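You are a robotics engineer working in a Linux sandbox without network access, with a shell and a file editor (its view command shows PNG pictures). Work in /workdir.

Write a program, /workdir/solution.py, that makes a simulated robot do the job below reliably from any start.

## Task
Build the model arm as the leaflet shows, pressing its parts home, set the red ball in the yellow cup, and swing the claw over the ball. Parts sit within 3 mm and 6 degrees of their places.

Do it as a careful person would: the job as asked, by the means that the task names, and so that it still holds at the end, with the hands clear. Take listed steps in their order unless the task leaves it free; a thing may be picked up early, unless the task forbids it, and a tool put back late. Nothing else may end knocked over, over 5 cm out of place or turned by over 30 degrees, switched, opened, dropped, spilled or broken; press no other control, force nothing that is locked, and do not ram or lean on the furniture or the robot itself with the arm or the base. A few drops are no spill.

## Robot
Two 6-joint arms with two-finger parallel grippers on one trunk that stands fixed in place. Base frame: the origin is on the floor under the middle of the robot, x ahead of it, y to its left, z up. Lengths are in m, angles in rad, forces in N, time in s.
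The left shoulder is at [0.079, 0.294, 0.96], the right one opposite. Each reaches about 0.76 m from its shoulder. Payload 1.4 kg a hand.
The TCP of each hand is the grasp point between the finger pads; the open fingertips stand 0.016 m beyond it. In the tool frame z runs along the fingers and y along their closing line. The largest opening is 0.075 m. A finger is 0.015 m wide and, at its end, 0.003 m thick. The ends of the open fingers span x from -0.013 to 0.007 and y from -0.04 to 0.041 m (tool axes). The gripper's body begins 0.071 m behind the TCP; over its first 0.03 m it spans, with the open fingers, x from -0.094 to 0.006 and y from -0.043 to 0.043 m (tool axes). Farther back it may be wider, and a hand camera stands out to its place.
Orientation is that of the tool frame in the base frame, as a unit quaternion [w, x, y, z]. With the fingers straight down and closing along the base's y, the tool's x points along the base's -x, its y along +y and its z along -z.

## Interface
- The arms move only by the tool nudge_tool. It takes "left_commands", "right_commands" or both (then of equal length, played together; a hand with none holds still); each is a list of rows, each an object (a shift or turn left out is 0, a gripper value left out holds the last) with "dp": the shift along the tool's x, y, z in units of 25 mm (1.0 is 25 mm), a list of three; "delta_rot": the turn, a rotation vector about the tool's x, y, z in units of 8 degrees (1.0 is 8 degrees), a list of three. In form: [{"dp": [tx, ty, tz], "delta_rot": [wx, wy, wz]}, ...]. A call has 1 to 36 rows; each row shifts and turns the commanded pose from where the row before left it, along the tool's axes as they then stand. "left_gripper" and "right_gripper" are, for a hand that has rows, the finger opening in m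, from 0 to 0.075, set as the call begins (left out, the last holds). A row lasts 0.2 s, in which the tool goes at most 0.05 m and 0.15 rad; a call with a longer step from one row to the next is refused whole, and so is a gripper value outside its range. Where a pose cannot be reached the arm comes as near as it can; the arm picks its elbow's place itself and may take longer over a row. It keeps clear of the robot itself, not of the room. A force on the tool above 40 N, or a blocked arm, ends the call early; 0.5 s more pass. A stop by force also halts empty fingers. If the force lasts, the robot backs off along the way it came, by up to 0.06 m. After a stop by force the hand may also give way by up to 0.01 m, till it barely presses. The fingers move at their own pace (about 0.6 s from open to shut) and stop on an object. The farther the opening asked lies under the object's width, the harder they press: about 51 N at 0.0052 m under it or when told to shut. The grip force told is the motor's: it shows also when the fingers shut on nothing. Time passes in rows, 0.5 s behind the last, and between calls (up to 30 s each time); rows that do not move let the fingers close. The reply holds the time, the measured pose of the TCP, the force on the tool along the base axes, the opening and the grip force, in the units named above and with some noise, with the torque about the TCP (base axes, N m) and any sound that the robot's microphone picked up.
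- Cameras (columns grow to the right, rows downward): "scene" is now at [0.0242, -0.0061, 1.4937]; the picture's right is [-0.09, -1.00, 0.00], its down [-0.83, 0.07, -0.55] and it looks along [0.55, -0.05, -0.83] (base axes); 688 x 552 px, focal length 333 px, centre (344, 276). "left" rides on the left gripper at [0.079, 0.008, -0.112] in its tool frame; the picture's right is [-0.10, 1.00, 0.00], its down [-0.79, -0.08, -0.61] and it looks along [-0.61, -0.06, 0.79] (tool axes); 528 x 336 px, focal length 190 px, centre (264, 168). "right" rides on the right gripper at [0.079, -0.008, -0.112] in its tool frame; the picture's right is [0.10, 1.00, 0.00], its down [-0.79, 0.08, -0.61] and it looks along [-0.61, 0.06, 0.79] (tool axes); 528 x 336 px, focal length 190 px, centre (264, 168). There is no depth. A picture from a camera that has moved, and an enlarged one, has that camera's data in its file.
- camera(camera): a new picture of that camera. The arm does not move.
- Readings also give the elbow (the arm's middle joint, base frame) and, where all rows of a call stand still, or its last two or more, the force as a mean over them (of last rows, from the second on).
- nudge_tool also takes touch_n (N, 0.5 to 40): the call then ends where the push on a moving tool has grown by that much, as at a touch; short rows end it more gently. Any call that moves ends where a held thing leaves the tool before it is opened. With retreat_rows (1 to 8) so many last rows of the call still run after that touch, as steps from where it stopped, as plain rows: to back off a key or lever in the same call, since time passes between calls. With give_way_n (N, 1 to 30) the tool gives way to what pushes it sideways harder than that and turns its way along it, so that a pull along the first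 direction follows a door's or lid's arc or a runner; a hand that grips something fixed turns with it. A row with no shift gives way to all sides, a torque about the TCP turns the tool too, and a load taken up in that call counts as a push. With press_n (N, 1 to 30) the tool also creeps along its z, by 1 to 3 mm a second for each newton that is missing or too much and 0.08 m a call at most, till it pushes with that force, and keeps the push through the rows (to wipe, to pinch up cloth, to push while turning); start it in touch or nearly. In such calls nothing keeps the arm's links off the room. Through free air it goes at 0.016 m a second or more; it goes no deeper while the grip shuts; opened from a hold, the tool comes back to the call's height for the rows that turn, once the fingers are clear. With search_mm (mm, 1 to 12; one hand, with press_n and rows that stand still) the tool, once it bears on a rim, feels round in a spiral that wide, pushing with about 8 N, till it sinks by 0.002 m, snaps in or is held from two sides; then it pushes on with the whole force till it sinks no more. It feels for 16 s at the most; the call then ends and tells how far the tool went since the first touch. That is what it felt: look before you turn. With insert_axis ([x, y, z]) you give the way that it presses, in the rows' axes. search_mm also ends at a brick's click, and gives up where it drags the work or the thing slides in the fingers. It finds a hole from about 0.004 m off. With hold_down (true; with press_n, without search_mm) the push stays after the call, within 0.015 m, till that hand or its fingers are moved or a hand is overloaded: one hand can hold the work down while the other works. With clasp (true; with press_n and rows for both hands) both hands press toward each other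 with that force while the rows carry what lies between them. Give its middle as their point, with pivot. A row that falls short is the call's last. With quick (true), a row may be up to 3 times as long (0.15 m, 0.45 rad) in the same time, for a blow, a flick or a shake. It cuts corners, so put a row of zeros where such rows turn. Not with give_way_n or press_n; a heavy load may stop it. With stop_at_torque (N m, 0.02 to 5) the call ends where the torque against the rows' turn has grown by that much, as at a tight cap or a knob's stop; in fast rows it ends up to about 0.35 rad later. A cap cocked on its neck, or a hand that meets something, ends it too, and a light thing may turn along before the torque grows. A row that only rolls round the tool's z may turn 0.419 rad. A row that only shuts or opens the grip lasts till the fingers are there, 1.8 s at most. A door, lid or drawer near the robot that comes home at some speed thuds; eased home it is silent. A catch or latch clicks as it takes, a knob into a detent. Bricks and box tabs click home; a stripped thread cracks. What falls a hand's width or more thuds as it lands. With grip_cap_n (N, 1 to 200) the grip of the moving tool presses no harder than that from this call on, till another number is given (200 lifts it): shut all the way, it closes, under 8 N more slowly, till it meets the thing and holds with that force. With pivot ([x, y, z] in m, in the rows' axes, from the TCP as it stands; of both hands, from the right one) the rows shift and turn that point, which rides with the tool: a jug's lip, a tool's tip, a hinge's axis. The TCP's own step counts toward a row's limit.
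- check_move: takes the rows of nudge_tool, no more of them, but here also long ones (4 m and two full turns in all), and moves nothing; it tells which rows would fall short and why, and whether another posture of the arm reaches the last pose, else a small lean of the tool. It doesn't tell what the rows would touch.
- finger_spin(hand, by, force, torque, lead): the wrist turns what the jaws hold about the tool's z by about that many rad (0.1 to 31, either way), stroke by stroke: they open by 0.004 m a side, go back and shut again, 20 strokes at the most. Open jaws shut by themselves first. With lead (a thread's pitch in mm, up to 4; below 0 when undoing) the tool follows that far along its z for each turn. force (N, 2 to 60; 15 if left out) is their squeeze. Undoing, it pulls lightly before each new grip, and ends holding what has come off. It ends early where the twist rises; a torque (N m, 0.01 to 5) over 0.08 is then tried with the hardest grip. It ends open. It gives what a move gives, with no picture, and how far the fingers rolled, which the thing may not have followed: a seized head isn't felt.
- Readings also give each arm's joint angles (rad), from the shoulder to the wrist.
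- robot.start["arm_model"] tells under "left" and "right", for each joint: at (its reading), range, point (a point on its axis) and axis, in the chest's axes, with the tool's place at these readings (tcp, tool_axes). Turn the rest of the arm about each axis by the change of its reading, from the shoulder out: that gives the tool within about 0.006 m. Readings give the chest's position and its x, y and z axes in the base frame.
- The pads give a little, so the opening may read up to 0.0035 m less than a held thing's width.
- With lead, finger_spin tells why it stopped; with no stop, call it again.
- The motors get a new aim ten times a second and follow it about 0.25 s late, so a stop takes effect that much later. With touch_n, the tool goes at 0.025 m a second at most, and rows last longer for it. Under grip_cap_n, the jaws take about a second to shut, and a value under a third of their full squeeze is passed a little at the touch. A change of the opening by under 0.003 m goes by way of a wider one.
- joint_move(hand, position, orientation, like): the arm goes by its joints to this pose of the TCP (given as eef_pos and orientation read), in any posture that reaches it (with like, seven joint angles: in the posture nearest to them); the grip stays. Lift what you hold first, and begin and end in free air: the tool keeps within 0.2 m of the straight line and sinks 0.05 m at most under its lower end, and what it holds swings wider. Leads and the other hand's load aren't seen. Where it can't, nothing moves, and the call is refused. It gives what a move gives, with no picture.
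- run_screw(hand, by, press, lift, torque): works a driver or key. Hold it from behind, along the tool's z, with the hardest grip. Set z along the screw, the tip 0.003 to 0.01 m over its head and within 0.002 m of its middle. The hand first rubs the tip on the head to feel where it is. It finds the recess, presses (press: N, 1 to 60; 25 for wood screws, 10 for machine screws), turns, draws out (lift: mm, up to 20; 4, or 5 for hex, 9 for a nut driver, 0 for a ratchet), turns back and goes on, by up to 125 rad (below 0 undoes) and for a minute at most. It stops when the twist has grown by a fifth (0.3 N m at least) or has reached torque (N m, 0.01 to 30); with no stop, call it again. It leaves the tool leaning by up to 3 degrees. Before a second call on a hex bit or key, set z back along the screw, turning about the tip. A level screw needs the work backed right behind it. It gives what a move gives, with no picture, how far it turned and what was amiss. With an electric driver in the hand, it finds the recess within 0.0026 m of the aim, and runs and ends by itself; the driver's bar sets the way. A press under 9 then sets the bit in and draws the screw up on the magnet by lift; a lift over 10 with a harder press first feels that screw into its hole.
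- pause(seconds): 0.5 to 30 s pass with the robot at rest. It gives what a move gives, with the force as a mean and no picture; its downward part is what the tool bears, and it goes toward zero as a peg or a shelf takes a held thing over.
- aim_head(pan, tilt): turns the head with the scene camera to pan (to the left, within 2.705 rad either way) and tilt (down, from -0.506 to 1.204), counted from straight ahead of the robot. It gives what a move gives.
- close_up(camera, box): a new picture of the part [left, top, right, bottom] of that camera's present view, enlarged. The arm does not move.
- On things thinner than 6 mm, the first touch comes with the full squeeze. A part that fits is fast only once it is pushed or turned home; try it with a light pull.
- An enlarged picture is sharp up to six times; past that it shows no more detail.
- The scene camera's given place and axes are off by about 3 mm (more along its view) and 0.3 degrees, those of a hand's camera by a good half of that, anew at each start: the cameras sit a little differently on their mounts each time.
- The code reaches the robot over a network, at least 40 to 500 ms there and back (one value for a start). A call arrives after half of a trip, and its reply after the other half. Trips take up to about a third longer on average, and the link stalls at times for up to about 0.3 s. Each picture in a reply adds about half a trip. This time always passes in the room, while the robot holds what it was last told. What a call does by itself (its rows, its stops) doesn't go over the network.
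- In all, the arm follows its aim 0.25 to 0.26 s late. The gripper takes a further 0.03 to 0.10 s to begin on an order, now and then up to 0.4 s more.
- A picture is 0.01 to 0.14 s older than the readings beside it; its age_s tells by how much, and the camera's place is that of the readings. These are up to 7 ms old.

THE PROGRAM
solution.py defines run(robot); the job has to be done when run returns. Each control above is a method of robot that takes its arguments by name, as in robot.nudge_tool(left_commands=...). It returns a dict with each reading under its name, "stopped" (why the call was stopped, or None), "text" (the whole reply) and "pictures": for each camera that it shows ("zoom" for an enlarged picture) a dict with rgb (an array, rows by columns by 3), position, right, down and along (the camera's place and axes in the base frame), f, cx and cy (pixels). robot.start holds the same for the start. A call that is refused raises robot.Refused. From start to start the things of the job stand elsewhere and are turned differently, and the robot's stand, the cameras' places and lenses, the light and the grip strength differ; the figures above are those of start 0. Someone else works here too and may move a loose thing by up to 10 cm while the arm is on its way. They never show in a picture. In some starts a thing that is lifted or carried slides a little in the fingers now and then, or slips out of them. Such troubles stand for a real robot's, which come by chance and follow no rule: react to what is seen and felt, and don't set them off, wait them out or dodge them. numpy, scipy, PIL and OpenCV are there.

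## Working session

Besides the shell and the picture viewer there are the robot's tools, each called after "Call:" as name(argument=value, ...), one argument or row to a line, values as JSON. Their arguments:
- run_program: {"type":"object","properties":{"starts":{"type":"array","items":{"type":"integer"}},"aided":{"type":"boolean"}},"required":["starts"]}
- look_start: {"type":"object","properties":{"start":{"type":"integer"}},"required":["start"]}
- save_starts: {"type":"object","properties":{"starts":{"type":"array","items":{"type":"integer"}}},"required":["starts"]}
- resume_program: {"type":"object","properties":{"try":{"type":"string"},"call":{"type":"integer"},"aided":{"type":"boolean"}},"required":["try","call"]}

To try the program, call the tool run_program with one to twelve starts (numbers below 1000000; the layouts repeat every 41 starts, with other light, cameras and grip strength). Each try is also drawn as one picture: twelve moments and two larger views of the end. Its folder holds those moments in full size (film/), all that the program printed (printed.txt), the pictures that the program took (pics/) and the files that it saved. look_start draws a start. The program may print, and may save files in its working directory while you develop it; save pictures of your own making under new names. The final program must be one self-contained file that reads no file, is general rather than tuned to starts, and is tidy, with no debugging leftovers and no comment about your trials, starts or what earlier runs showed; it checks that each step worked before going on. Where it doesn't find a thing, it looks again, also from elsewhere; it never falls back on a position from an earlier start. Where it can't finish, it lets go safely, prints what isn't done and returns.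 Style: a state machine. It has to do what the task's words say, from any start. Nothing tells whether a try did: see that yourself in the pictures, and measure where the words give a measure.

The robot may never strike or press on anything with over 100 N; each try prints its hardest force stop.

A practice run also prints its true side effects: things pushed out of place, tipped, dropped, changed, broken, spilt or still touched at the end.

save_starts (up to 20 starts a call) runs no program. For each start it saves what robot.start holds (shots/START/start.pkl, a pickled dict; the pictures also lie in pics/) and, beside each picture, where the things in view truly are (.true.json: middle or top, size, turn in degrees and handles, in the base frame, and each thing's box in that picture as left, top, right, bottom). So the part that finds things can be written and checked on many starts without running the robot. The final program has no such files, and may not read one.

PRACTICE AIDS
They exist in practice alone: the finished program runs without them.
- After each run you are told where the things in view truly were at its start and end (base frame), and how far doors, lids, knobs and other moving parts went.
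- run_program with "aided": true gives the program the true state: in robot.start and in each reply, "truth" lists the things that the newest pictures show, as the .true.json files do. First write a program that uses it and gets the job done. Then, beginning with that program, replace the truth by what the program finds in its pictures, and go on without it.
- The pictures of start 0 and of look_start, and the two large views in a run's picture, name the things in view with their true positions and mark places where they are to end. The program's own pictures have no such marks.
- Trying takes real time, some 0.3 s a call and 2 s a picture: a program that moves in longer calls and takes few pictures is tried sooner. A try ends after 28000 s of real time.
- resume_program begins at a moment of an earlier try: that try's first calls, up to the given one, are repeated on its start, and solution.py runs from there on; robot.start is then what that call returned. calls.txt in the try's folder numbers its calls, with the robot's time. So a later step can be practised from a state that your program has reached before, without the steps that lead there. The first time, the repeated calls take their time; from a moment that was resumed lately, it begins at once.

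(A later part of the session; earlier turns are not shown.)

View /workdir/runs/031_start55/film.png

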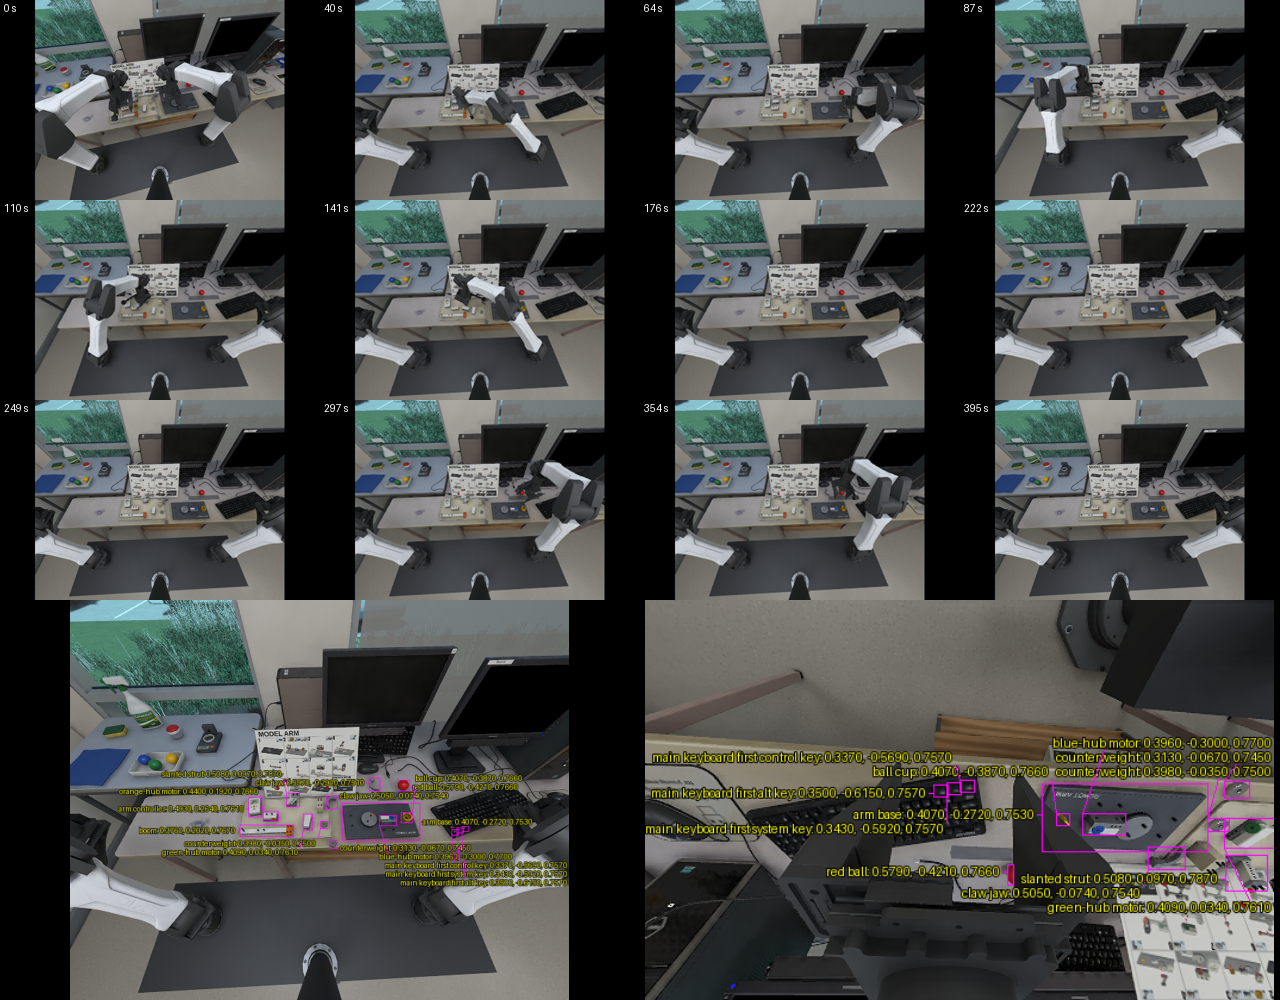

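```bash
cd /workdir && cat src/k_routes.py src/g_world.py
```

```text
# ---------------------------------------------------------------------------------------------
# Routes of a part to its seat: straight there, by a free spot, or from hand to hand
# ---------------------------------------------------------------------------------------------

class State(enum.Enum):
    (BEGIN, SURVEY, EXAMINE, SEARCH, CHOOSE, PICK, STAGE, HAND_OVER, MOUNT, INSPECT, SWING, VERIFY, RECOVER, GIVE_UP,
     DONE) = range(15)


class Route:
    """What is to be done next with a part: the state, the holds that it needs, and the cost of all the way."""

    def __init__(self, cost=np.inf, state=None, *holds, angle=None):
        self.cost, self.state, self.holds, self.angle = cost, state, holds, angle


def cheapest(routes):
    return min(routes, key=lambda route: route.cost, default=Route())


class Router:
    """Plans for one part and one seat. A clasp is a pair of an arm and a grasp."""

    STAGING, PASSING = 3.0, 4.0

    def __init__(self, world, arms, part, step, misgivings, bold=False):
        self.world, self.arms, self.part, self.step, self.misgivings = world, arms, part, step, misgivings
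        self.bold = bold
        self.kind, self.scene = KINDS[part.name], world.scene(without=part)
        self.clasps = list(itertools.product(arms, self.kind.holds))

    def holds(self, clasps, T, manner, rise=12 * MM):
        found = {clasp: best_hold(*clasp, self.kind, T, self.scene, manner, rise) for clasp in clasps}
        return {clasp: hold for clasp, hold in found.items() if hold}

    def price(self, clasp):
        """The cost of a clasp, with that of the troubles that it and its like have had."""
        arm, grasp = clasp
        return grasp.cost + self.misgivings.get(clasp, 0) + self.misgivings.get((arm, grasp.width), 0)

    def mounts(self, clasps):
        """For each clasp that can press the part home, the route that does so."""
        def cost(hold):
            shut = min(map(beside.clearance, gripper(hold.T, hold.grasp.width)[:2]))
            return hold.cost + 2 * squeeze_cost(shut, -2 * MM) + hold.grasp.taken * hold.grasp.cost + 5 * overhung

        seat = self.world.seat(self.step)
        beside = Scene([body for name, body in self.world.model.items() if name != self.step.parent])
        beside = beside.narrowed(seat[2, 3] + 4 * MM)
        overhung = beside.clearance(self.part.at(raised(seat, 0.06))) < 5 * MM
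        holds = self.holds([clasp for clasp in clasps if clasp[1].fits], seat, FITTING[self.bold],
                           self.step.travel + 12 * MM)
        return {clasp: Route(cost(hold), State.MOUNT, hold) for clasp, hold in holds.items() if cost(hold) < np.inf}

    def ground(self):
        """Maps of the desk: the height of what would bear the part, and the distance from things in its way."""
        world = self.world
        plates = [body for body in world.bodies() if body.name in PLATES]
        heights = np.where(world.bare, world.floor, 0.0)
        paint(heights, np.concatenate([rim(plate, 0) for plate in plates]), world.floor)
        for plate in plates:
            paint(heights, rim(plate, 3 * MM), 0.0)
            paint(heights, rim(plate, -4 * MM), plate.T[2, 3] + PLATES[plate.name][1])
        free = np.ones(heights.shape, np.uint8)
        for points, low, high in zip(self.scene.skins, self.scene.low, self.scene.high):
            if low[2] < world.floor + 0.05 and high[2] > world.floor + 9 * MM and norm(high - low) < 0.33:
                paint(free, np.concatenate([points[:, :3] + points[:, 3:] * way for way in (EX, -EX, EY, -EY)]), 0)
        level = cv2.morphologyEx(heights, cv2.MORPH_GRADIENT, np.ones((3, 3))) == 0
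        return heights * level, cv2.distanceTransform(free, cv2.DIST_L2, 3) * CELL

    def spots(self, rests):
        """Poses in which the part would rest on the board, on the base or on bare desk, with a cost for each."""
        heights, room = self.ground()
        board = next((body.T for body in self.world.loose if body.name == "board"), self.world.model["base"].T)
        stride, turn = (3, 10) if self.kind.shape.radius > 0.1 else (5, 20 * len(self.kind.turns))
        grid = DESK_GRID[8:-24:stride, 50:-10:stride].reshape(-1, 2)
        places, costs = [], []
        for rest, yaw in itertools.product(rests, yaw_of(board) + np.arange(0, 360, turn) * DEG):
            feet = skin(self.part.at(flat_pose(0, 0, 0, yaw) @ rest))
            feet = np.unique(np.rint(feet[feet[:, 2] < 0.03, :2] / (2 * CELL)), axis=0) * 2 * CELL
            cells = tuple(np.clip(desk_cells(grid[:, None] + feet), 0, np.array(room.shape) - 1).T)
            low, high, spare = heights[cells].min(0), heights[cells].max(0), room[cells].min(0)
            good = (low > 0) & (high == low) & (spare > 4 * MM)
            places += [flat_pose(*xy, z, yaw) @ rest for xy, z in zip(grid[good], low[good])]
            costs += list(30 * np.abs(low[good] - board[2, 3]) + np.maximum(1 - spare[good] / 0.045, 0))
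        return np.reshape(places, (-1, 4, 4)), np.array(costs)

    def staged(self, firsts, onward):
        """The cheapest route that lays the part down from one clasp and takes it up in another.

        firsts and onward give the cost of the way to and from each clasp.
        """
        def table(costs):
            return np.array([cost + np.min([reach_cost(arm.chain, places @ (turn @ grasp.T))
                                            for turn in self.kind.turns], axis=0)
                             for (arm, grasp), cost in costs.items()])

        def best_at(costs, bounds, T, manner):
            best = Route()
            for bound, clasp in sorted(zip(bounds, costs), key=lambda pair: pair[0])[:8]:
                hold = bound < best.cost - 0.2 and best_hold(*clasp, self.kind, T, self.scene, manner)
                best = cheapest([best, Route(costs[clasp] + hold.cost, None, hold)]) if hold else best
            return best

        if not firsts or not onward:
            return Route()
        places, extra = self.spots(self.kind.rests[:self.kind.steady])
        putting, taking = table(firsts), table(onward)
        bounds = self.STAGING + extra + putting.min(0) + taking.min(0)
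        best, tried = Route(), []
        for index in np.argsort(bounds):
            T = places[index]
            if bounds[index] >= best.cost - 0.3 or len(tried) > (15 if best.state else 80):
                break
            if any(np.abs((T - other) * (0.04, 0.04, 0.04, 1)).max() < 0.026 for other in tried) \
                    or self.scene.clearance(self.part.at(raised(T, 10 * MM))) < (4 if self.bold else 8) * MM:
                continue
            tried.append(T)
            take = best_at(onward, taking[:, index], T, TAKING[False])
            put = best_at(firsts, putting[:, index], T, LAYING[self.bold]) if take.holds else take
            best = cheapest([best, Route(self.STAGING + extra[index] + put.cost + take.cost, State.STAGE, *put.holds)])
        return best

    def anywhere(self, firsts):
        """The route that only puts the part down, however it then comes to lie."""
        (arm, grasp), = firsts
        rests = [self.kind.shape.resting(grasp.T[:3, :3] @ rot(EY * tilt * DEG) @ -EZ) for tilt in (0, -25, 25)]
        rests = [raised(rest, max(2 * MM - apply(rest @ grasp.T, 18 * MM * EZ)[2], 0)) for rest in rests]
        places, costs = self.spots(rests + self.kind.rests[:self.kind.steady])
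        costs += reach_cost(arm.chain, places @ grasp.T) + 100 * (places @ np.r_[self.kind.shape.middle, 1])[:, 2]
        for T in places[np.argsort(costs)[:3000:10]]:
            hold = (self.scene.clearance(self.part.at(raised(T, 20 * MM))) > 19 * MM
                    and best_hold(arm, grasp, self.kind, T, self.scene, LAYING[True]))
            if hold:
                return Route(hold.cost, State.STAGE, hold)
        return Route()

    def meetings(self):
        """Poses of the part in the air between the arms."""
        ahead = np.mean([body.T[0, 3] for body in self.world.bodies() if body.name in PLATES])
        turns = Rotation.random(1200, random_state=0).as_matrix()
        return np.array([pose((ahead - back, side, self.world.floor + height), turn)
                         for back, side, height in ((0.04, 0.0, 0.13), (0.05, 0.07, 0.16), (0.08, 0.0, 0.22))
                         for turn in turns])

    def get_along(self, giving, taking):
        """The cost of two grippers passing each other on one part."""
        key = (giving, taking)
        if key not in self.kind.pairs:
            part = [self.part.at(np.eye(4))]
            gapes = [grasp.width + 2 * spare for grasp, spare in zip(key, PASSING_GAPS)]
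            least = np.inf
            for mover, other in ((1, 0), (0, 1)):
                there = Scene(gripper(key[other].T, key[other].width))
                for back in (0, 0.02, 0.05):
                    T = backed(key[mover].T, back)
                    if least > 3 * MM:
                        least = min(least, there.hand_clearance(T, gapes[mover]))
                    if least > 3 * MM and not giving.taken and Scene(part).hand_clearance(T, gapes[mover]) < 1 * MM:
                        least = 0
            self.kind.pairs[key] = squeeze_cost(least / 3, 1 * MM)
        return self.kind.pairs[key]

    def passes(self, clasps, onward):
        """For each clasp, the cheapest route that hands the part to the other arm."""
        def arms_clear(give, take):
            postures = [hold.arm.chain.solve(hold.T)[0] for hold in (give, take)]
            giver = Scene(give.arm.bodies(postures[0], give.gape))
            return (min(giver.arm_clearance(take.arm.chain, postures[1]), giver.hand_clearance(take.T, take.gape) * 5,
                        self.scene.clearance(self.part.at(give.part)) - 10 * MM,
                        *(self.scene.hand_clearance(hold.T, hold.gape) for hold in (give, take)),
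                        *(self.scene.arm_clearance(hold.arm.chain, q) for hold, q in zip((give, take), postures)))
                    > 12 * MM)

        def in_air(arm, grasp):
            return reach_cost(arm.chain, places @ grasp.T, least=0.02 if grasp.taken else 0.12) \
                + np.where(arm.chain.solve(backed(places @ grasp.T, 0.06))[1] > 0.03, 0, np.inf)

        places = self.meetings()
        taking = {clasp: cost + in_air(*clasp) for clasp, cost in onward.items()}
        routes = {}
        for giver, grasp in clasps:
            takers = [clasp for clasp in taking if clasp[0] is not giver]
            giving, best = takers and in_air(giver, grasp), Route()
            for clasp in sorted(takers, key=lambda clasp: (giving + taking[clasp]).min()):
                costs = self.PASSING + giving + taking[clasp]
                costs += self.get_along(grasp, clasp[1]) if costs.min() < best.cost - 0.3 else np.inf
                for index in np.argsort(costs)[:12]:
                    if costs[index] >= best.cost:
                        break
                    holds = [Hold(arm, each, places[index], places[index] @ each.T, gape=each.width + 2 * spare)
                             for (arm, each), spare in zip(((giver, grasp), clasp), PASSING_GAPS)]
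                    best = Route(costs[index], State.HAND_OVER, *holds) if arms_clear(*holds) else best
            if best.state:
                routes[giver, grasp] = best
        return routes

    def costs_of(self, routes):
        return {clasp: route.cost + self.price(clasp) for clasp, route in routes.items() if not clasp[1].taken}

    def from_above(self):
        """The clasps that suit the part when it has been laid down."""
        return [clasp for clasp in self.clasps
                if any((rest @ clasp[1].T)[2, 2] < -0.75 for rest in self.kind.rests[:self.kind.steady])]

    def onward(self, firsts):
        """The cheapest route from any of some clasps, each with the cost of getting it."""
        def joined(routes):
            return [Route(firsts[clasp] + route.cost, route.state, *route.holds)
                    for clasp, route in routes.items() if clasp in firsts]

        mounts = self.mounts(firsts)
        best = cheapest(joined(mounts))
        floor = min(firsts.values(), default=np.inf)
        if best.cost > floor + self.STAGING + 1:
            mounts = self.costs_of({**mounts, **self.mounts(clasp for clasp in self.clasps if clasp not in firsts)})
            best = cheapest([best, self.staged(firsts, mounts)])
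            if best.cost > floor + self.PASSING + 5 and mounts:
                best = cheapest([best] + joined(self.passes(firsts, mounts)))
            if best.cost > floor + self.STAGING + self.PASSING + 6 and mounts:
                best = cheapest([best, self.staged(firsts, self.costs_of(self.passes(self.from_above(), mounts)))])
        return best

    def aside(self, firsts):
        """The route that lays the part where it can best be fetched when its turn comes."""
        mounts = self.costs_of(self.mounts(self.clasps))
        costs = {clasp: 15 + self.price(clasp) for clasp in self.from_above()}
        if self.part.name == "jaw":
            costs.update(self.costs_of(self.passes(costs, mounts)))
        return self.staged(firsts, {**costs, **mounts})

    def picks(self):
        """For each clasp that can take the part where it lies, the hold."""
        return self.holds(self.clasps, self.part.T, TAKING[self.bold])

    def from_rest(self, picks, plan):
        """The route that begins with picking the part up."""
        best = plan({clasp: hold.cost + self.price(clasp) for clasp, hold in picks.items()})
        if not best.state:
            return best
        return Route(best.cost, State.PICK, picks[best.holds[0].arm, best.holds[0].grasp])

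    def from_hand(self, arm, plan):
        """The route of the part as it really lies in the fingers.

        A grasp that has failed is rather changed, and a part that does not show in the hand is just put down.
        """
        doubt = 7 * arm.failures ** 2
        firsts = {(arm, Grasp(inverse(arm.grip), arm.grasp.width, doubt, arm.grasp.fits, taken=True)): 0.0}
        route = plan(firsts) if arm.sees_load() else Route()
        if not route.state and arm.sees_load():
            self.bold = True
            route = plan(firsts)
        if route.cost < 30:
            return route
        down = self.anywhere(firsts)
        return down if down.state else route


SWINGS = np.array([54, 42, 31, 20]) * DEG


def ease_of_pick(world, arms, part):
    """The cost of the easiest way to take a part where it lies, with the claw swung wherever that helps."""
    kind, best = KINDS[part.name], np.inf
    worlds = [world] + [world.imagined(swing=angle) for angle in SWINGS[-2:] if "boom" in world.model]
    for bold, scene in itertools.product((False, True), [each.scene(without=part) for each in worlds]):
        for arm, grasp in sorted(itertools.product(arms, kind.holds), key=lambda clasp: clasp[1].cost):
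            price = grasp.cost + 3 * bold
            hold = price < best - 1 and best_hold(arm, grasp, kind, part.T, scene, TAKING[bold])
            best = min(best, price + hold.cost) if hold else best
    return best


def swing_route(world, arms, target, misgivings):
    """The push on the boom that brings it nearest to an angle."""
    kind, best = KINDS["boom"], Route()
    angles = np.linspace(world.swing(), target, int(abs(target - world.swing()) / (10 * DEG)) + 2)
    worlds = [world.imagined(swing=angle) for angle in angles]
    scenes = [each.scene(without=each.model["boom"]) for each in worlds]
    for arm, grasp in sorted(itertools.product(arms, BOOM_PUSHES), key=lambda clasp: clasp[1].cost):
        price = grasp.cost + misgivings.get((arm, grasp), 0) + misgivings.get((arm, grasp.width), 0)
        holds = (best_hold(arm, grasp, kind, each.model["boom"].T, scene, FITTING[False])
                 for each, scene in zip(worlds, scenes))
        holds = list(itertools.takewhile(bool, holds)) if price < best.cost else []
        if len(holds) > 1:
            holds[0].gape = min(hold.gape for hold in holds)
            cost = price + max(hold.cost for hold in holds) + 2 * (len(angles) - len(holds))
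            best = cheapest([best, Route(cost, State.SWING, holds[0], angle=angles[len(holds) - 1])])
    return best


def fetching(world, arms, misgivings, bold):
    """The part for the next step that is easiest to bring there, and its route.

    The route is a swing of the claw if that makes it much easier; the claw stays well away from the cup.
    """
    def easiest(world):
        routers = [Router(world, arms, part, step, misgivings, bold) for part in world.loose if part.name == step.kind]
        return min(((router.part, router.from_rest(router.picks(), router.onward)) for router in routers),
                   key=lambda pair: pair[1].cost)

    step = world.to_do()[0]
    part, route = easiest(world)
    if "boom" in world.model and route.cost > 4:
        costs = {angle: easiest(world.imagined(swing=angle))[1].cost + abs(angle - world.swing())
                 for angle in SWINGS if abs(angle - world.swing()) > 6 * DEG}
        for angle in sorted(costs, key=costs.get):
            swing = swing_route(world, arms, angle, misgivings) if costs[angle] < route.cost - 1.2 else Route()
            if swing.angle == angle or (swing.state and not route.state):
                return part, Route(costs[angle], swing.state, *swing.holds, angle=swing.angle)
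    return part, route


def next_route(world, arms, misgivings):
    """The part to be moved next, and its route."""
    steps = world.to_do()

    def early(part):
        """A part that the next step would bury is first laid aside."""
        index = max(i for i, step in enumerate(steps) if step.kind == part.name)
        return Router(world.imagined(steps[:index]), arms, part, steps[index], misgivings)

    for arm in arms:
        if arm.load:
            router = Router(world, arms, arm.load, steps[0], misgivings)
            if arm.load.name == steps[0].kind:
                return arm.load, router.from_hand(arm, router.onward)
            router = early(arm.load)
            return arm.load, router.from_hand(arm, router.aside)
    after = world.imagined(steps[:1])
    for part in world.loose:
        if KINDS[part.name].holds and part.name != steps[0].kind:
            later = ease_of_pick(after, arms, part) if norm(part.middle - world.seat(steps[0])[:3, 3]) < 0.3 else 0
            if later > 4 and later > ease_of_pick(world, arms, part) + 2:
                router = early(part)
                for bold in (False, True):
                    picks = Router(world, arms, part, steps[0], misgivings, bold).picks()
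                    route = router.from_rest(picks, router.aside)
                    if route.state:
                        return part, route
    part, route = fetching(world, arms, misgivings, False)
    if route.cost > 16:
        bolder = fetching(world, arms, misgivings, True)
        return bolder if bolder[1].cost < route.cost - 4 else (part, route)
    return part, route
# ---------------------------------------------------------------------------------------------
# What is known of the desk
# ---------------------------------------------------------------------------------------------

DESK, CELL = (0.24, 0.76, -0.66, 0.44), 4 * MM
DESK_GRID = np.stack(np.meshgrid(np.arange(*DESK[:2], CELL), np.arange(*DESK[2:], CELL), indexing="ij"), -1)
PLATES = {"board": (np.array([0.195, 0.1]), 0.0), "base": (np.array([0.15, 0.08]), 16 * MM)}


def desk_cells(points):
    """Rows and columns of points in a map of the desk."""
    return np.rint((points[..., :2] - DESK_GRID[0, 0]) / CELL).astype(np.int32)


def paint(chart, points, value):
    """Fill the hull of some points in a map of the desk."""
    return cv2.fillConvexPoly(chart, cv2.convexHull(desk_cells(points)[:, ::-1].copy()), value)


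def rim(plate, margin):
    """The corners of the board or the base, with a margin."""
    x, y = PLATES[plate.name][0] + margin
    return apply(plate.T, np.c_[rectangle(-x, x, -y, y), np.zeros(4)])


class World:
    """The desk's height, the things that lie loose on it, and the model as far as it is built."""

    def __init__(self):
        self.floor, self.least_score = 0.74, 0.5
        self.loose, self.carried, self.clutter = [], [], []
        self.model, self.unseen, self.refuted = {}, [], []
        self.bare = np.zeros(DESK_GRID.shape[:2], bool)

    def missing(self):
        """The kinds of the things that are not accounted for, large ones first."""
        names = ["leaflet", "board"] + [step.kind for step in STEPS]
        for body in self.loose + self.carried + list(self.model.values())[2:]:
            names.remove(body.name)
        return sorted(names, key=list(KINDS).index)

    def bodies(self, without=None):
        return [body for body in self.loose + list(self.model.values()) if body is not without]

    def scene(self, without=None, extra=()):
        return Scene(self.bodies(without) + self.clutter + list(extra), self.floor)

    def stands_under(self, part):
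        """The board, if the part sits on the pegs of its stand."""
        return [body for body in self.loose if body.name == "board"
                and any(norm(gap(body.T @ seat, part.T)[:3]) < 8 * MM for seat in STAND_SEATS)]

    def tower(self):
        """The turntable and all that turns with it."""
        names = ["turntable"]
        for step in STEPS:
            if step.parent in names and step.name in self.model:
                names.append(step.name)
        return [self.model[name] for name in names]

    def swing(self):
        """The angle from the cup to the claw, about the turntable's axis."""
        return yaw_of(inverse(self.model["base"].T) @ self.model["turntable"].T)

    def turn_tower(self, motion):
        for body in self.tower():
            body.T = motion @ body.T

    def swing_to(self, angle):
        self.turn_tower(twist(np.r_[0, 0, 0, EZ * (angle - self.swing())], self.model["turntable"].T[:3, 3]))

    def move_model(self, motion):
        for body in self.model.values():
            body.T = motion @ body.T

    def seat(self, step):
        return self.model[step.parent].T @ step.seat

    def to_do(self):
        return [step for step in STEPS if step.name not in self.model]

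    def imagined(self, steps=(), swing=None):
        """A copy of the world with more parts on the model, or with the claw swung elsewhere."""
        world = copy.copy(self)
        world.model = {name: body.at(body.T) for name, body in self.model.items()}
        for step in steps:
            world.model[step.name] = Body(step.kind, KINDS[step.kind].shape, world.seat(step))
        if swing is not None:
            world.swing_to(swing)
        return world
```

```bash
cd /workdir && export OMP_NUM_THREADS=1 OPENBLAS_NUM_THREADS=1 && grep -n "world" runs/031_start55/log.txt | tail -3 | cut -c1-420; grep -E "fit#" runs/031_start55/log.txt | tail -5 | cut -c1-200; python3 dev/snap.py 031_start55:106 031_start55:220; cat src/i_plan.py
```

```text
195:  world leaf(624,17,131) boar(440,129,32) ball(582,-423,26) cont(492,263,19) boom(375,201,25) stru(507,97,47) oran(439,191,25) gree(409,33,20) weig(398,-36,10) weig(313,-69,5) jaw(598,-293,10) jaw(507,-75,10) blue(397,-302,31) missing [] swing 55.1
203:  world leaf(624,17,131) boar(440,129,32) ball(582,-423,26) cont(492,263,19) boom(375,201,25) stru(507,97,47) oran(439,191,25) gree(409,33,20) weig(398,-36,10) weig(313,-69,5) jaw(598,-293,10) jaw(507,-75,10) blue(396,-302,31) missing [] swing 55.1
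208:  world leaf(624,17,131) boar(440,129,32) ball(582,-423,26) cont(492,263,19) boom(375,201,25) stru(507,97,47) oran(439,191,25) gree(409,33,20) weig(398,-36,10) weig(313,-69,5) jaw(598,-293,10) jaw(507,-75,10) blue(397,-302,31) missing [] swing 55.1
     fit#29/51 find_self 14 [-3.2 -1.0 -1.7 | 0.0 0.4 0.5] m0.86 n1612
     fit#34/52 find_self 14 [-1.5 -0.4 -1.8 | 0.1 0.2 0.3] m0.91 n1297
     fit#39/53 find_self 14 [-1.7 -2.7 -0.6 | -0.4 0.2 0.2] m0.89 n1377
     fit#44/54 find_self 14 [-2.5 -0.7 -1.1 | 0.1 0.3 0.3] m0.86 n1609
     fit#49/55 find_self 14 [-1.0 0.2 -0.9 | 0.1 0.1 0.2] m0.91 n1298
## 031_start55:106
blue motor seat [ 358. -301.  758.] bias [array([ 0. , -0.2, -0.1,  1.1,  0.3,  0.1]), array([ 0.3,  0.2,  0.8, -1.8,  1. ,  1.2])]
  part [ 396. -302.  773.] up [ 0. -1. -0.] picks l 0 best 99.0 r 0 best 99.0 | mounts l 0 best 99.0 r 39 best 0.1 | route inf 0s
## 031_start55:220
blue motor seat [ 358. -301.  759.] bias [array([ 0. , -0.2, -0.1,  1.1,  0.3,  0.1]), array([ 0.4,  0.1,  0.7, -2. ,  0.8,  1.6])]
  part [ 397. -302.  773.] up [ 0. -1. -0.] picks l 0 best 99.0 r 0 best 99.0 | mounts l 0 best 99.0 r 39 best 0.1 | route inf 0s
# ---------------------------------------------------------------------------------------------
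# Planning: clearance, grasps and ways through the air
# ---------------------------------------------------------------------------------------------

class Scene:
    """Obstacles above a floor: convex solids, each with its planes, its skin and its bounding box.

    Distances are told only up to far.
    """

    def __init__(self, bodies, floor=-np.inf, far=0.04):
        self.floor, self.far, self.planes, self.skins, boxes = floor, far, [], [], []
        for body, solid in ((body, solid) for body in bodies for solid in body.shape.solids):
            normals, corners = solid["normals"] @ body.T[:3, :3].T, apply(body.T, solid["corners"])
            self.planes.append(np.column_stack([normals, solid["offsets"] + normals @ body.T[:3, 3]]))
            self.skins.append(np.column_stack([apply(body.T, solid["skin"][:, :3]), solid["skin"][:, 3]]))
            boxes.append([corners.min(0) - solid["fillet"], corners.max(0) + solid["fillet"]])
        self.low, self.high = np.array(boxes).reshape(-1, 2, 3).swapaxes(0, 1)

    def narrowed(self, level=-np.inf):
        """The scene for close work, with only what stands out over a level."""
        scene = copy.copy(self)
        scene.far, scene.floor = 12 * MM, self.floor if level < self.floor else -np.inf
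        scene.high = np.where(self.high[:, 2:] > level, self.high, -np.inf)
        return scene

    def near(self, points, radius):
        """The solids near some points, and the box in which they count."""
        low, high = points.min(0) - radius - self.far, points.max(0) + radius + self.far
        return np.flatnonzero(((self.low < high) & (self.high > low)).all(1)), low, high

    def distance(self, points, radii, near=None):
        """Least distance of some small spheres from the obstacles."""
        near = self.near(points, radii.max())[0] if near is None else near
        bottoms = points[:, 2] - radii
        least = min(self.far, bottoms.min() - self.floor)
        if len(near):
            planes, some = [self.planes[i] for i in near], bottoms <= self.high[near, 2].max() + self.far
            firsts, planes = np.cumsum([0] + list(map(len, planes[:-1]))), np.concatenate(planes)
            heights = np.maximum.reduceat(points[some] @ planes[:, :3].T - planes[:, 3], firsts, axis=1)
            least = (heights - radii[some, None]).min(initial=least)
        return least

    def clearance(self, body):
        points, radii = skin(body), body.shape.skin[:, 3]
        near, low, high = self.near(points, radii.max())
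        least = self.distance(points, radii, near)
        if len(near):
            theirs = np.concatenate([self.skins[i] for i in near])
            theirs = theirs[((theirs[:, :3] + theirs[:, 3:] > low) & (theirs[:, :3] - theirs[:, 3:] < high)).all(1)]
            least = (body.shape.distance(apply(inverse(body.T), theirs[:, :3])) - theirs[:, 3]).min(initial=least)
        return least

    def leaves_room(self, body, slack):
        cores = apply(body.T, [solid["middle"] for solid in body.shape.solids])
        return self.distance(cores, np.zeros(len(cores))) > 0 and self.clearance(body) > -slack

    def hand_clearance(self, T, opening, hopeless=-np.inf):
        """Clearance of a gripper, with more allowed for the parts far from its fingertips."""
        least = np.inf
        for body, allowance in zip(gripper(T, opening), (0, 0, 4 * MM, 5 * MM)):
            if least > hopeless:
                least = min(least, self.clearance(body) - allowance)
        return least

    def arm_clearance(self, chain, q):
        spine = chain.spine(q)
        return self.distance(spine, np.full(len(spine), LIMB.ball))


def backed(T, distance):
    """The tool drawn back along its fingers."""
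    T = T.copy()
    T[..., :3, 3] -= distance * T[..., :3, 2]
    return T


def raised(T, height):
    T = T.copy()
    T[..., 2, 3] += height
    return T


def outer(T, share=1.0):
    """The pose from which a grasp is approached."""
    return raised(backed(T, share * 0.03), share * 0.02)


def reach_cost(chain, poses, rise=12 * MM, least=0.06):
    """Cost of working at each pose, by the room that the joints have left there and above."""
    q, room = chain.solve(np.array([poses, raised(poses, rise), outer(poses)]))
    room = room.min(0)
    cost = 3 * np.maximum(1 - room / 0.3, 0) ** 2 + 0.1 * np.abs(q[0, ..., 5]) + 1.5 * (1 + poses[..., 2, 2]) ** 2
    return np.where(room > least, cost, np.inf)


def squeeze_cost(clearance, least=1 * MM):
    return np.inf if clearance < least else 4 * max(1 - clearance / (7 * MM), 0) ** 2


class Hold:
    """A grasp of a part that is at a pose, with the tool's pose T and what it costs an arm there."""

    def __init__(self, arm, grasp, part, T, cost=0.0, gape=None):
        self.arm, self.grasp, self.part, self.T, self.cost, self.gape = arm, grasp, part, T, cost, gape

    def check(self, scene, itself, gaps, least):
        """Add the cost of passing the obstacles, for the best of the gaps beside the part."""
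        T, best = raised(self.T, 2.5 * MM), np.inf
        whole, beside = scene.narrowed(), scene.narrowed(itself.low[:, 2].min() + 4 * MM)
        for spare, price in gaps:
            if price >= best:
                break
            gape = min(self.grasp.width + 2 * spare, 0.075)
            price += 0.5 * squeeze_cost(whole.hand_clearance(T, gape, least), least)
            cost = 0.0
            for share in (0, 0.4, 1.0):
                if price + cost < best:
                    cost = max(cost, squeeze_cost(beside.hand_clearance(outer(T, share), gape, least), least))
            if price + cost < best and itself.hand_clearance(self.T, gape, least) > least:
                best, self.gape = price + cost, gape
        if best < np.inf and scene.arm_clearance(self.arm.chain, self.arm.chain.solve(self.T)[0]) < least:
            best = np.inf
        self.cost += best


class Manner:
    """How a part may be held: the gaps beside it, and the leans and swivels of the tool, each with a cost.

    A tool that is askew squares the part to its pads as it shuts, and lets it settle as it opens.
    Only a narrow part swivels between the pads; a wide one jams, and so does one that sits on pegs.
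    A bold manner does with less margin.
    """

    def __init__(self, gaps, leans=(0,), swivels=(0,), bold=False):
        self.gaps, self.bold = [(spare * MM, cost) for spare, cost in gaps], bold
        self.askew = [(rot(EX * lean * DEG), rot(EZ * swivel * DEG), abs(lean) / 8 + abs(swivel) / 10)
                      for lean, swivel in itertools.product(leans, swivels)]


GAPS = [(9, 0.0), (5, 0.4), (3, 1.0)]
TAKING = {False: Manner([(9, 0.0), (5, 0.8)], (0, -12, 12), (0, -20, 20)),
          True: Manner(GAPS, (0, -12, 12, -22, 22), (0, -12, 12, -24, 24, -34, 34), True)}
LAYING = {bold: Manner(GAPS, (0, -14, 14), bold=bold) for bold in (False, True)}
FITTING = {bold: Manner(GAPS, bold=bold) for bold in (False, True)}
PASSING_GAPS = (6 * MM, 9 * MM)


def lowest(shape, T):
    return (apply(T, shape.skin[:, :3])[:, 2] - shape.skin[:, 3]).min()


def best_hold(arm, grasp, kind, T, scene, manner, rise=12 * MM):
    """The best way to have a part at T in a grasp, or None."""
    if (T @ grasp.T)[2, 2] > -0.2 and len(kind.turns) == 1:
        return None
    on_pegs = T[2, 3] > scene.floor + 0.05 and T[2, 2] > 0.95
    askew = manner.askew if len(kind.turns) == 1 and kind.shape.radius < 0.08 and not on_pegs else manner.askew[:1]
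    askew = [each for each in askew if grasp.width < 32 * MM or each[1][0, 0] == 1]
    ways = [(T @ turn, *each) for turn in kind.turns for each in askew]
    tools = np.array([part @ grasp.T for part, *_ in ways])
    for tool, (_, lean, swivel, _) in zip(tools, ways):
        tip = apply(tool, 10 * MM * EZ)
        tool[:3, :3] = swivel @ tool[:3, :3] @ lean
        tool[:3, 3] = tip - 10 * MM * tool[:3, 2]
    least_room, least_gap = (0.02, -1.5 * MM) if grasp.taken or manner.bold else (0.06, 1 * MM)
    costs = reach_cost(arm.chain, tools, rise, least_room) + [each[-1] for each in ways]
    costs[tools[:, 2, 2] > -0.4] = np.inf
    best, itself = None, None
    for index in np.argsort(costs):
        if costs[index] >= (best.cost - 0.2 if best else np.inf):
            break
        itself = itself or Scene([Body("", kind.shape, T)], far=7 * MM)
        part, tool = ways[index][0], tools[index]
        if manner is LAYING[manner.bold]:
            tool = raised(tool, lowest(kind.shape, part) - lowest(kind.shape, tool @ inverse(grasp.T)))
        hold = Hold(arm, grasp, part, tool, costs[index])
        hold.check(scene, itself, manner.gaps, least_gap)
        if hold.cost < (best.cost if best else np.inf):
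            best = hold
    return best


def eased(corners, stride=0.085):
    """Joint angles along a chain of straight legs, with a gentle start and end."""
    corners = np.array(corners)
    lengths = np.abs(np.diff(corners, axis=0) * (1, 1, 1, 0.7, 0.7, 0.65)).max(1) + 1e-9
    marks = np.r_[0, np.cumsum(lengths)]
    count = int(marks[-1] / stride) + 3
    pace = np.minimum(np.minimum(np.arange(count), np.arange(count)[::-1]) + 1, 3.0)
    stops = np.cumsum(pace) / pace.sum() * marks[-1]
    return np.array([np.interp(stops, marks, corners[:, joint]) for joint in range(6)]).T


def way(arm, goal, scene):
    """A path of joint angles to the goal on which the arm and its load keep clear of the scene."""
    def clearance(q):
        T = arm.chain.forward(q)
        least = min(scene.hand_clearance(T, arm.opening), scene.arm_clearance(arm.chain, q), arm.chain.off_deck(T))
        return min(least, scene.clearance(arm.load.at(T @ arm.grip))) if arm.load else least

    def lifted(q, by):
        return np.clip(q + by, arm.chain.limits[:, 0] + 0.08, arm.chain.limits[:, 1] - 0.08)

    lifts = np.array([(0, 0, 0, 0, 0, 0), (0, -0.12, 0, 0.06, 0, 0), (0, -0.28, 0.08, 0.1, 0, 0),
                      (0, -0.5, 0.22, 0.15, 0, 0), (0, -0.8, 0.45, 0.15, 0, 0)])
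    ends = np.array([arm.q, goal])
    at_ends = np.array([clearance(q) for q in ends]) - 1 * MM
    best = (-np.inf, None)
    for first, second in sorted(itertools.product(range(len(lifts)), repeat=2), key=sum):
        corners = [arm.q, lifted(arm.q, lifts[first]), lifted(goal, lifts[second]), goal]
        samples, worst = eased(corners, 0.05), np.inf
        for q in samples[np.argsort(np.arange(len(samples)) % 5)]:
            wanted = min(0.025, *(at_ends + 0.05 * np.linalg.norm(ends - q, axis=1)))
            worst = min(worst, clearance(q) - wanted)
            if worst <= best[0]:
                break
        if worst > best[0]:
            best = (worst, corners)
        if worst >= 0:
            break
    if best[0] < -0.02:
        raise Trouble(f"there is no free way for the {arm.hand} arm")
    return eased(best[1])
```

```bash
cd /workdir && cat src/c_parts.py
```

```text
# ---------------------------------------------------------------------------------------------
# The kit. Each part has its origin under the middle of its holes, and x along the boom.
# ---------------------------------------------------------------------------------------------

FLAT_VIEW = np.array([EY, EZ, EX]).T
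JAW_OUTSIDE = [(9, 14.6), (25.6, 8.1), (36.8, -9.6), (36.1, -31.4), (22.7, -50.6)]
JAW_INSIDE = [(9, 2.1), (19.4, -1.9), (26.2, -13.7), (27.4, -29.8), (18.6, -49)]


def motor(hub):
    shape = Shape()
    shape.box(-30, 30, -14, 14, 0, 15.3, "grey", 1.2)
    shape.box(-29, 29, -13.5, 13.5, 14.3, 32, "white", 3.7)
    shape.prism(ring(15, 18, 11.5), -15, 15, hub, 0.3, SIDE_VIEW)
    shape.side_marks([(15, 18)], 15, 3, "dot")
    shape.side_marks([(x, 6.8) for x in (-23, -15, -7)], 14)
    for x in (-11, 11) if hub == "orange" else ():
        shape.peg(x, 0, 32)
    return shape.done()


def controller():
    shape = Shape()
    shape.box(-24, 24, -38, 38, 0, 16.1, "grey", 1.2)
    shape.box(-24, 24, -38, 38, 16.1, 32, "white", 2.8)
    shape.mark(rectangle(-17.8, 17.8, 3.5, 29.7), 32, "grey")
    shape.mark(rectangle(-4.8, 4.8, -13.8, -4.2), 32, "orange")
    shape.mark(rectangle(-4.8, 4.8, -23.8, -18.9), 32, "grey")
    shape.mark([(8.8, -13.8), (16.9, -9), (8.8, -4.2)], 32, "silver")
    shape.mark([(-8.8, -4.2), (-16.9, -9), (-8.8, -13.8)], 32, "silver")
    return shape.done()


def strut():
    shape = Shape()
    shape.box(-24, 24, -12, 12, 0, 13, "grey", 1)
    shape.box(9, 41, -11, 11, 67.5, 75, "silver", 1)
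    shape.prism([(-21.5, 10), (0.3, 10), (36.7, 68), (14.7, 68)], -10, 10, "white", 0, SIDE_VIEW)
    shape.side_marks([(-4.1 + 5.05 * i, 20.2 + 8.1 * i) for i in range(6)], 10)
    shape.peg(17, 0, 75)
    shape.peg(33, 0, 75)
    return shape.done()


def boom():
    shape = Shape()
    shape.box(-66, 122, -10, 10, 0, 16, "white", 0.6)
    shape.box(122, 148, -22, 22, 0, 16, "orange", 0.8)
    shape.side_marks([(x, 8) for x in range(-58, 120, 10) if abs(x) > 13], 10)
    shape.peg(-50, 0, 16, 28)
    shape.peg(8.3, 0, 16)
    shape.peg(32.3, 0, 16)
    for x, y in itertools.product((129.3, 141.3), (-13, 13)):
        shape.peg(x, y, 16, radius=2.25)
    return shape.done()


def cup():
    shape = Shape()
    shape.prism(ring(0, 0, 20, 36), 0, 20, "yellow", 0.5)
    shape.mark(ring(0, 0, 15, 36), 20, "amber")
    return shape.done()


def weight():
    shape = Shape()
    shape.prism(ring(0, 0, 15, 36), 0, 11, "steel", 0.5)
    shape.mark(ring(0, 0, 4, 16), 11, "grey")
    return shape.done()


def jaw():
    shape = Shape()
    shape.box(-12, 12, -9, 9, 0, 16, "silver", 0.8)
    for x in (-6, 6):
        shape.mark(ring(x, 0, 2.8, 12), 0, "dot", side=-1)
    for i in range(4):
        shape.prism([JAW_OUTSIDE[i], JAW_INSIDE[i], JAW_INSIDE[i + 1], JAW_OUTSIDE[i + 1]], -6, 6,
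                    "silver", 0, FLAT_VIEW, (0, 2) if i < 3 else (0,))
    return shape.done()


def sphere(height, radius, colour):
    shape = Shape()
    shape.ball = radius * MM
    shape.solid([(0, 0, height)], unit(np.array([p for p in itertools.product((-1, -0.4, 0, 0.4, 1), repeat=3)
                                                 if np.abs(p).max() == 1])), radius, colour)
    return shape.done()


def base():
    shape = Shape(3)
    shape.hull(list(itertools.product((-140, 140), (-70, 70), (0, 2))), "black")
    shape.box(-150, 150, -80, 80, 2, 16, "slate", 1.5)
    for x, y in itertools.product(range(-140, 141, 10), (-74.5, 74.5)):
        shape.mark(ring(x, y, 2, 8), 16, "black")
    for x, y in ((-119, 24), (-119, -24), (8, -50), (48, -50)):
        shape.peg(x, y, 16)
    shape.peg(115.3, 0, 16, 7.6, 4.8)
    shape.prism(ring(-45, 0, 35.2, 36), 16, 22.5, "black")
    return shape.done()


def turntable():
    shape = Shape()
    shape.prism(ring(0, 0, 33, 48), -5.3, 0, "silver", 0.6)
    shape.peg(-16, 0, 0)
    shape.peg(16, 0, 0)
    shape.mark([(21, -6.5), (31.4, 0), (21, 6.5)], 0, "orange")
    return shape.done()


def board():
    """The parts board, with its origin on its floor."""
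    shape = Shape(4)
    shape.hull(list(itertools.product((-192, 192), (-97, 97), (-5, 0))), "beige")
    for side in (-1, 1):
        shape.prism(rectangle(-188, 188, side * 98.5 - 2, side * 98.5 + 2), -5, 2.7, "beige", 1.5, seams=(1, 3))
        shape.prism(rectangle(side * 193.2 - 2, side * 193.2 + 2, -93, 93), -5, 2.7, "beige", 1.5, seams=(0, 2))
    return with_stand(shape)


def with_stand(shape):
    shape.box(139.2, 164.8, 13.8, 58.2, 0, 53, "beige", 0.6)
    for x, y in itertools.product((146, 158), (23, 49)):
        shape.peg(x, y, 53, radius=2.25)
    return shape.done()


def leaflet():
    """The leaflet, with its origin at the middle of its foot. Only its lowest pictures are matched."""
    shape = Shape(6)
    sheet = rot(EX * 61 * DEG)
    shape.prism(rectangle(-210, 210, 2, 130), -4, 0, "white", 0, sheet, seams=(2,))
    shape.hull(np.array(list(itertools.product((-210, 210), (130, 300), (-4, 0)))) @ sheet.T, "white")
    shape.mark(rectangle(105.6, 197, 23, 73), 0, "black", sheet)
    for left in (-201.6, 0):
        shape.mark(rectangle(left, left + 100.8, 9, 98), 0, "white", sheet)
    return shape.done()


def finger(*pieces):
    """The finger on the tool's +y side, with its pad in the plane y = 0, as hulls of cross sections."""
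    shape = Shape(3)
    for sections in pieces:
        shape.hull([(x, y, z) for z, back, front, thick in sections for x in (back, front) for y in (0, thick)],
                   "black")
    return shape.done()


def blocks(*boxes):
    shape = Shape()
    for box in boxes:
        shape.hull(list(itertools.product(box[:2], box[2:4], box[4:])), "black")
    return shape.done()


FINGER_SECTIONS = [(16, -4, 4.5, 3), (0, -13, 6, 6), (-22, -29, 7, 12), (-45, -55, 7, 20), (-59, -86, 7, 25),
                   (-71, -88, 7, 25)]
FINGER = finger(*zip(FINGER_SECTIONS, FINGER_SECTIONS[1:]))
FINGER_HULL = finger(FINGER_SECTIONS[:2] + FINGER_SECTIONS[-2:])
PALM = blocks((-94, 6, -48, 48, -92, -64), (-88, -14, -31, 31, -135, -92), (-80, -8, -36, 36, -205, -135))
LIMB = sphere(0, 45, "black")
CAMERA = blocks((-14, 80, -12, 12, -130, -116), (66, 100, -22, 22, -138, -104))


def gripper(T, opening, fingers=FINGER_HULL):
    """The bodies of a gripper; the last one is its camera."""
    return [Body("finger", fingers, T @ pose(EY * opening / 2)),
            Body("finger", fingers, T @ pose(-EY * opening / 2, np.diag([1.0, -1, 1]))),
            Body("palm", PALM, T), Body("camera", CAMERA, T)]


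class Grasp:
    """A pose of the tool in a part's frame. One that is already taken needs less margin than a planned one.

    The part is free to be pressed onto its pegs if the grasp fits; it may swivel by play (degrees) as the pads meet it.
    """

    def __init__(self, T, width, cost, fits, taken=False, play=1.0):
        self.T, self.width, self.cost, self.fits, self.taken, self.play = T, width, cost, fits, taken, play

    def pinched(self, shape, slip=0.0):
        """From where to where along the closing line the pads meet a shape, if the tool is off by slip."""
        x, y, z = apply(inverse(self.T), shape.skin[:, :3]).T
        depth, back, front, _ = np.array(FINGER_SECTIONS[::-1]).T * MM
        radius = shape.skin[:, 3]
        met = ((z - radius < depth[-1]) & (np.abs(y) - radius < self.width / 2 + 12 * MM)
               & (x + slip + radius > np.interp(z, depth, back)) & (x + slip - radius < np.interp(z, depth, front)))
        return np.array([(y - radius)[met].min(initial=0), (y + radius)[met].max(initial=0)])

    def is_sure(self, shape):
        """Tells if the pads meet the shape where they are meant to, and nothing else before."""
        return all(np.abs(self.pinched(shape, slip)).max() < self.width / 2 + 2 * MM for slip in (-2 * MM, 2 * MM))


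TILTS = (0, 10, -10, 20, -20, 30, -30, 38, -38, 44, -44, 50, -50, 60, -60)


def grasps(centre, across, width, depth, cost=0.0, down=-EZ, most=50, fits=True, lowest=1.2):
    """Grasps about one closing line, with the fingertips depth (mm) beyond its centre but not under lowest."""
    found = []
    for side, tilt in itertools.product((1, -1), (tilt for tilt in TILTS if abs(tilt) <= most)):
        y = side * unit(np.array(across, float))
        z = rot(y * tilt * DEG) @ down
        x = np.cross(y, z)
        tip = np.array(centre) + z * depth
        tip[2] = max(tip[2], lowest + max(4.5 * x[2], -7 * x[2])) if down[2] == -1 else tip[2]
        place = (tip - 16 * z + x) * MM
        found.append(Grasp(pose(place, np.array([x, y, z]).T), width * MM, cost + (tilt / 35) ** 2, fits))
    return found


def one_sided(found):
    """A round part has no need of the same grasps from its other side."""
    return found[:len(found) // 2]


def from_below(centre, across, width, depth):
    """Grasps for a part that has fallen on its back."""
    return grasps(centre, across, width, depth, 1.5, EZ, 40, False)


def motor_grasps():
    return (grasps((-4, 0, 17), EY, 27, 12) + grasps((0, 0, 14), EX, 60, 9, 1.0)
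            + grasps((-20, 0, 17), EY, 27, 9, 1.0, fits=False) + grasps((15, 0, 18), EY, 30, 9, 1.0)
            + from_below((-8, 0, 8), EY, 28, 7))


def jaw_grasps(shape):
    """By the block or the back of the hook from outside, and across either for a jaw that lies on its side."""
    found = grasps((0, -1, 9.5), EX, 24, 6, most=60, lowest=3)
    for side in (1, -1):
        found += grasps((0, -1, 8), EZ, 16, -3, 1.0, side * EX, 44, False)
    for i in (1, 2, 3):
        outside, inside = (np.c_[[0, 0], edge[i:i + 2]] for edge in (JAW_OUTSIDE, JAW_INSIDE))
        middle = (outside.mean(0) + inside.mean(0)) / 2
        outward = np.cross(EX, unit(outside[1] - outside[0] + inside[1] - inside[0]))
        found += grasps(middle, EX, 12, 6, 2.5, -outward, 50, i == 1) if i < 3 else []
        for side in (1, -1):
            swivels = [grasps(middle, rot(EX * swivel * DEG) @ outward, 12, 6.5 - i, (0.0, 0.3, 1.2)[i - 1],
                              side * EX, 50, False) for swivel in range(-15, 16, 3)]
            for alike in zip(*swivels):
                grasp = min(alike, key=lambda grasp: np.ptp(grasp.pinched(shape)))
                span = grasp.pinched(shape)
                grasp.T, grasp.width, grasp.play = grasp.T @ pose(EY * span.mean()), np.ptp(span), 5.0
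                found += [grasp] if grasp.width < 15 * MM else []
    return found


class Kind:
    """A sort of part: its shape, its grasps, the turns that leave it the same, and the ways it can rest.

    It may be laid down in the first of these ways, as many as steady says.
    """

    def __init__(self, shape, holds=(), turns=1, ups=(EZ,), steady=1):
        self.shape, self.holds, self.steady = shape, [grasp for grasp in holds if grasp.is_sure(shape)], steady
        self.rests = [shape.resting(up) for up in ups]
        self.turns = [flat_pose(0, 0, 0, 2 * np.pi * i / turns) for i in range(turns)]
        self.outlines, self.pairs = {}, {}


FALLEN_MOTOR = [EZ, EY, -EY, (0.25, 0, 1), (-0.25, 0, 1), (0, 0.25, 1), (0, -0.25, 1), -EZ]
LYING_JAW = [(-1, -0.2, 0.01), (1, -0.2, 0.01), (0, -0.84, -0.55), (0, 0.86, 0.51)]
LEANING_JAW = [(side, y, z) for side in (-1, 1) for y, z in ((0.15, 0), (0, 0.4), (0, -0.4), (0.7, 0.3), (-0.6, -0.2))]
KINDS = {
    "base": Kind(base()), "turntable": Kind(turntable()), "leaflet": Kind(leaflet()), "board": Kind(board()),
    "ball": Kind(sphere(26, 26, "red"), one_sided(grasps((0, 0, 26), EY, 52, 11)), 18),
    "cup": Kind(cup(), one_sided(grasps((0, 0, 11), EY, 40, 8)) + one_sided(from_below((0, 0, 9), EY, 40, 6)),
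                18, [EZ, -EZ, EX]),
    "controller": Kind(controller(), grasps((0, 0, 18), EX, 48, 13) + grasps((0, 21, 18), EX, 48, 11, 0.8)
                       + grasps((0, -21, 18), EX, 48, 11, 0.8) + from_below((0, 12, 10), EX, 48, 8),
                       1, [EZ, -EZ, EX, -EX]),
    "boom": Kind(boom(), grasps((0, 0, 9), EY, 20, 6, lowest=3.5) + grasps((45, 0, 9), EY, 20, 6, fits=False)
                 + grasps((95, 0, 9), EY, 20, 6, 0.7, fits=False) + grasps((-32, 0, 9), EY, 20, 6, 1.2, fits=False),
                 1, [EZ, (0.06, 1, 0), (0.06, -1, 0)]),
    "strut": Kind(strut(), grasps((5, 0, 35), EY, 20, 12) + grasps((25, 0, 71), EX, 32, 5, 1.5, fits=False)
                  + grasps((25, 0, 70), EY, 22, 10, 0.5, fits=False), 1, [EZ, EY, -EY]),
    "orange": Kind(motor("orange"), motor_grasps(), 1, FALLEN_MOTOR[:-1]),
    "blue": Kind(motor("blue"), motor_grasps(), 1, FALLEN_MOTOR),
    "green": Kind(motor("green"), motor_grasps(), 1, FALLEN_MOTOR),
    "weight": Kind(weight(), one_sided(grasps((0, 0, 6), EY, 30, 4.5))
                   + one_sided(grasps((0, 0, 8), EY, 30, 3, 2.0)), 18, [EZ, EX]),
    "jaw": Kind(jaw(), jaw_grasps(jaw()), 1, LYING_JAW + LEANING_JAW, 2),
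}
BOOM_PUSHES = [grasp for x in (100, 82) for lean in np.array([0, 18, -18, 32, -32, 44, -44]) * DEG
               for grasp in grasps((x, 0, 8), rot(EX * lean) @ EY, 20 * np.cos(lean) + 16 * abs(np.sin(lean)),
                                   5 + 10 * abs(lean), (lean / 0.6) ** 2, rot(EX * lean) @ -EZ, 44)]
STAND = with_stand(Shape())
STAND_SEATS = [flat_pose(152 * MM, 49 * MM, 53 * MM), flat_pose(152 * MM, 23 * MM, 53 * MM, np.pi)]


class Step:
    """A part's place in the model: the thing that carries it and its pose there (mm, degrees).

    It goes down its pegs by travel, pressed with force at most. Some parts snap home, the others just sit.
    """

    def __init__(self, name, kind, parent, x, y, z, yaw=0, travel=10, force=14.0, snaps=True):
        self.name, self.kind, self.parent, self.force, self.snaps = name, kind, parent, force, snaps
        self.seat, self.travel = flat_pose(x * MM, y * MM, z * MM, yaw * DEG), travel * MM


TURNTABLE_AXIS = flat_pose(-45 * MM, 0, 27.8 * MM)
STEPS = [
    Step("cup", "cup", "base", 115.3, 0, 16, travel=9),
    Step("blue motor", "blue", "base", 28, -50, 16),
    Step("controller", "controller", "base", -119, 0, 16),
    Step("orange motor", "orange", "turntable", 0, 0, 0),
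    Step("strut", "strut", "orange motor", 0, 0, 32),
    Step("boom", "boom", "strut", 25, 0, 75),
    Step("lower counterweight", "weight", "boom", -50, 0, 16.3, travel=27.7, force=4.0, snaps=False),
    Step("upper counterweight", "weight", "boom", -50, 0, 27.4, travel=16.6, force=4.0, snaps=False),
    Step("green motor", "green", "boom", 20.3, 0, 16),
    Step("left jaw", "jaw", "boom", 135.3, 13, 16, force=6.0, snaps=False),
    Step("right jaw", "jaw", "boom", 135.3, -13, 16, 180, force=6.0, snaps=False),
    Step("ball", "ball", "cup", 0, 0, 15.2, travel=5, force=2.0, snaps=False),
]
```

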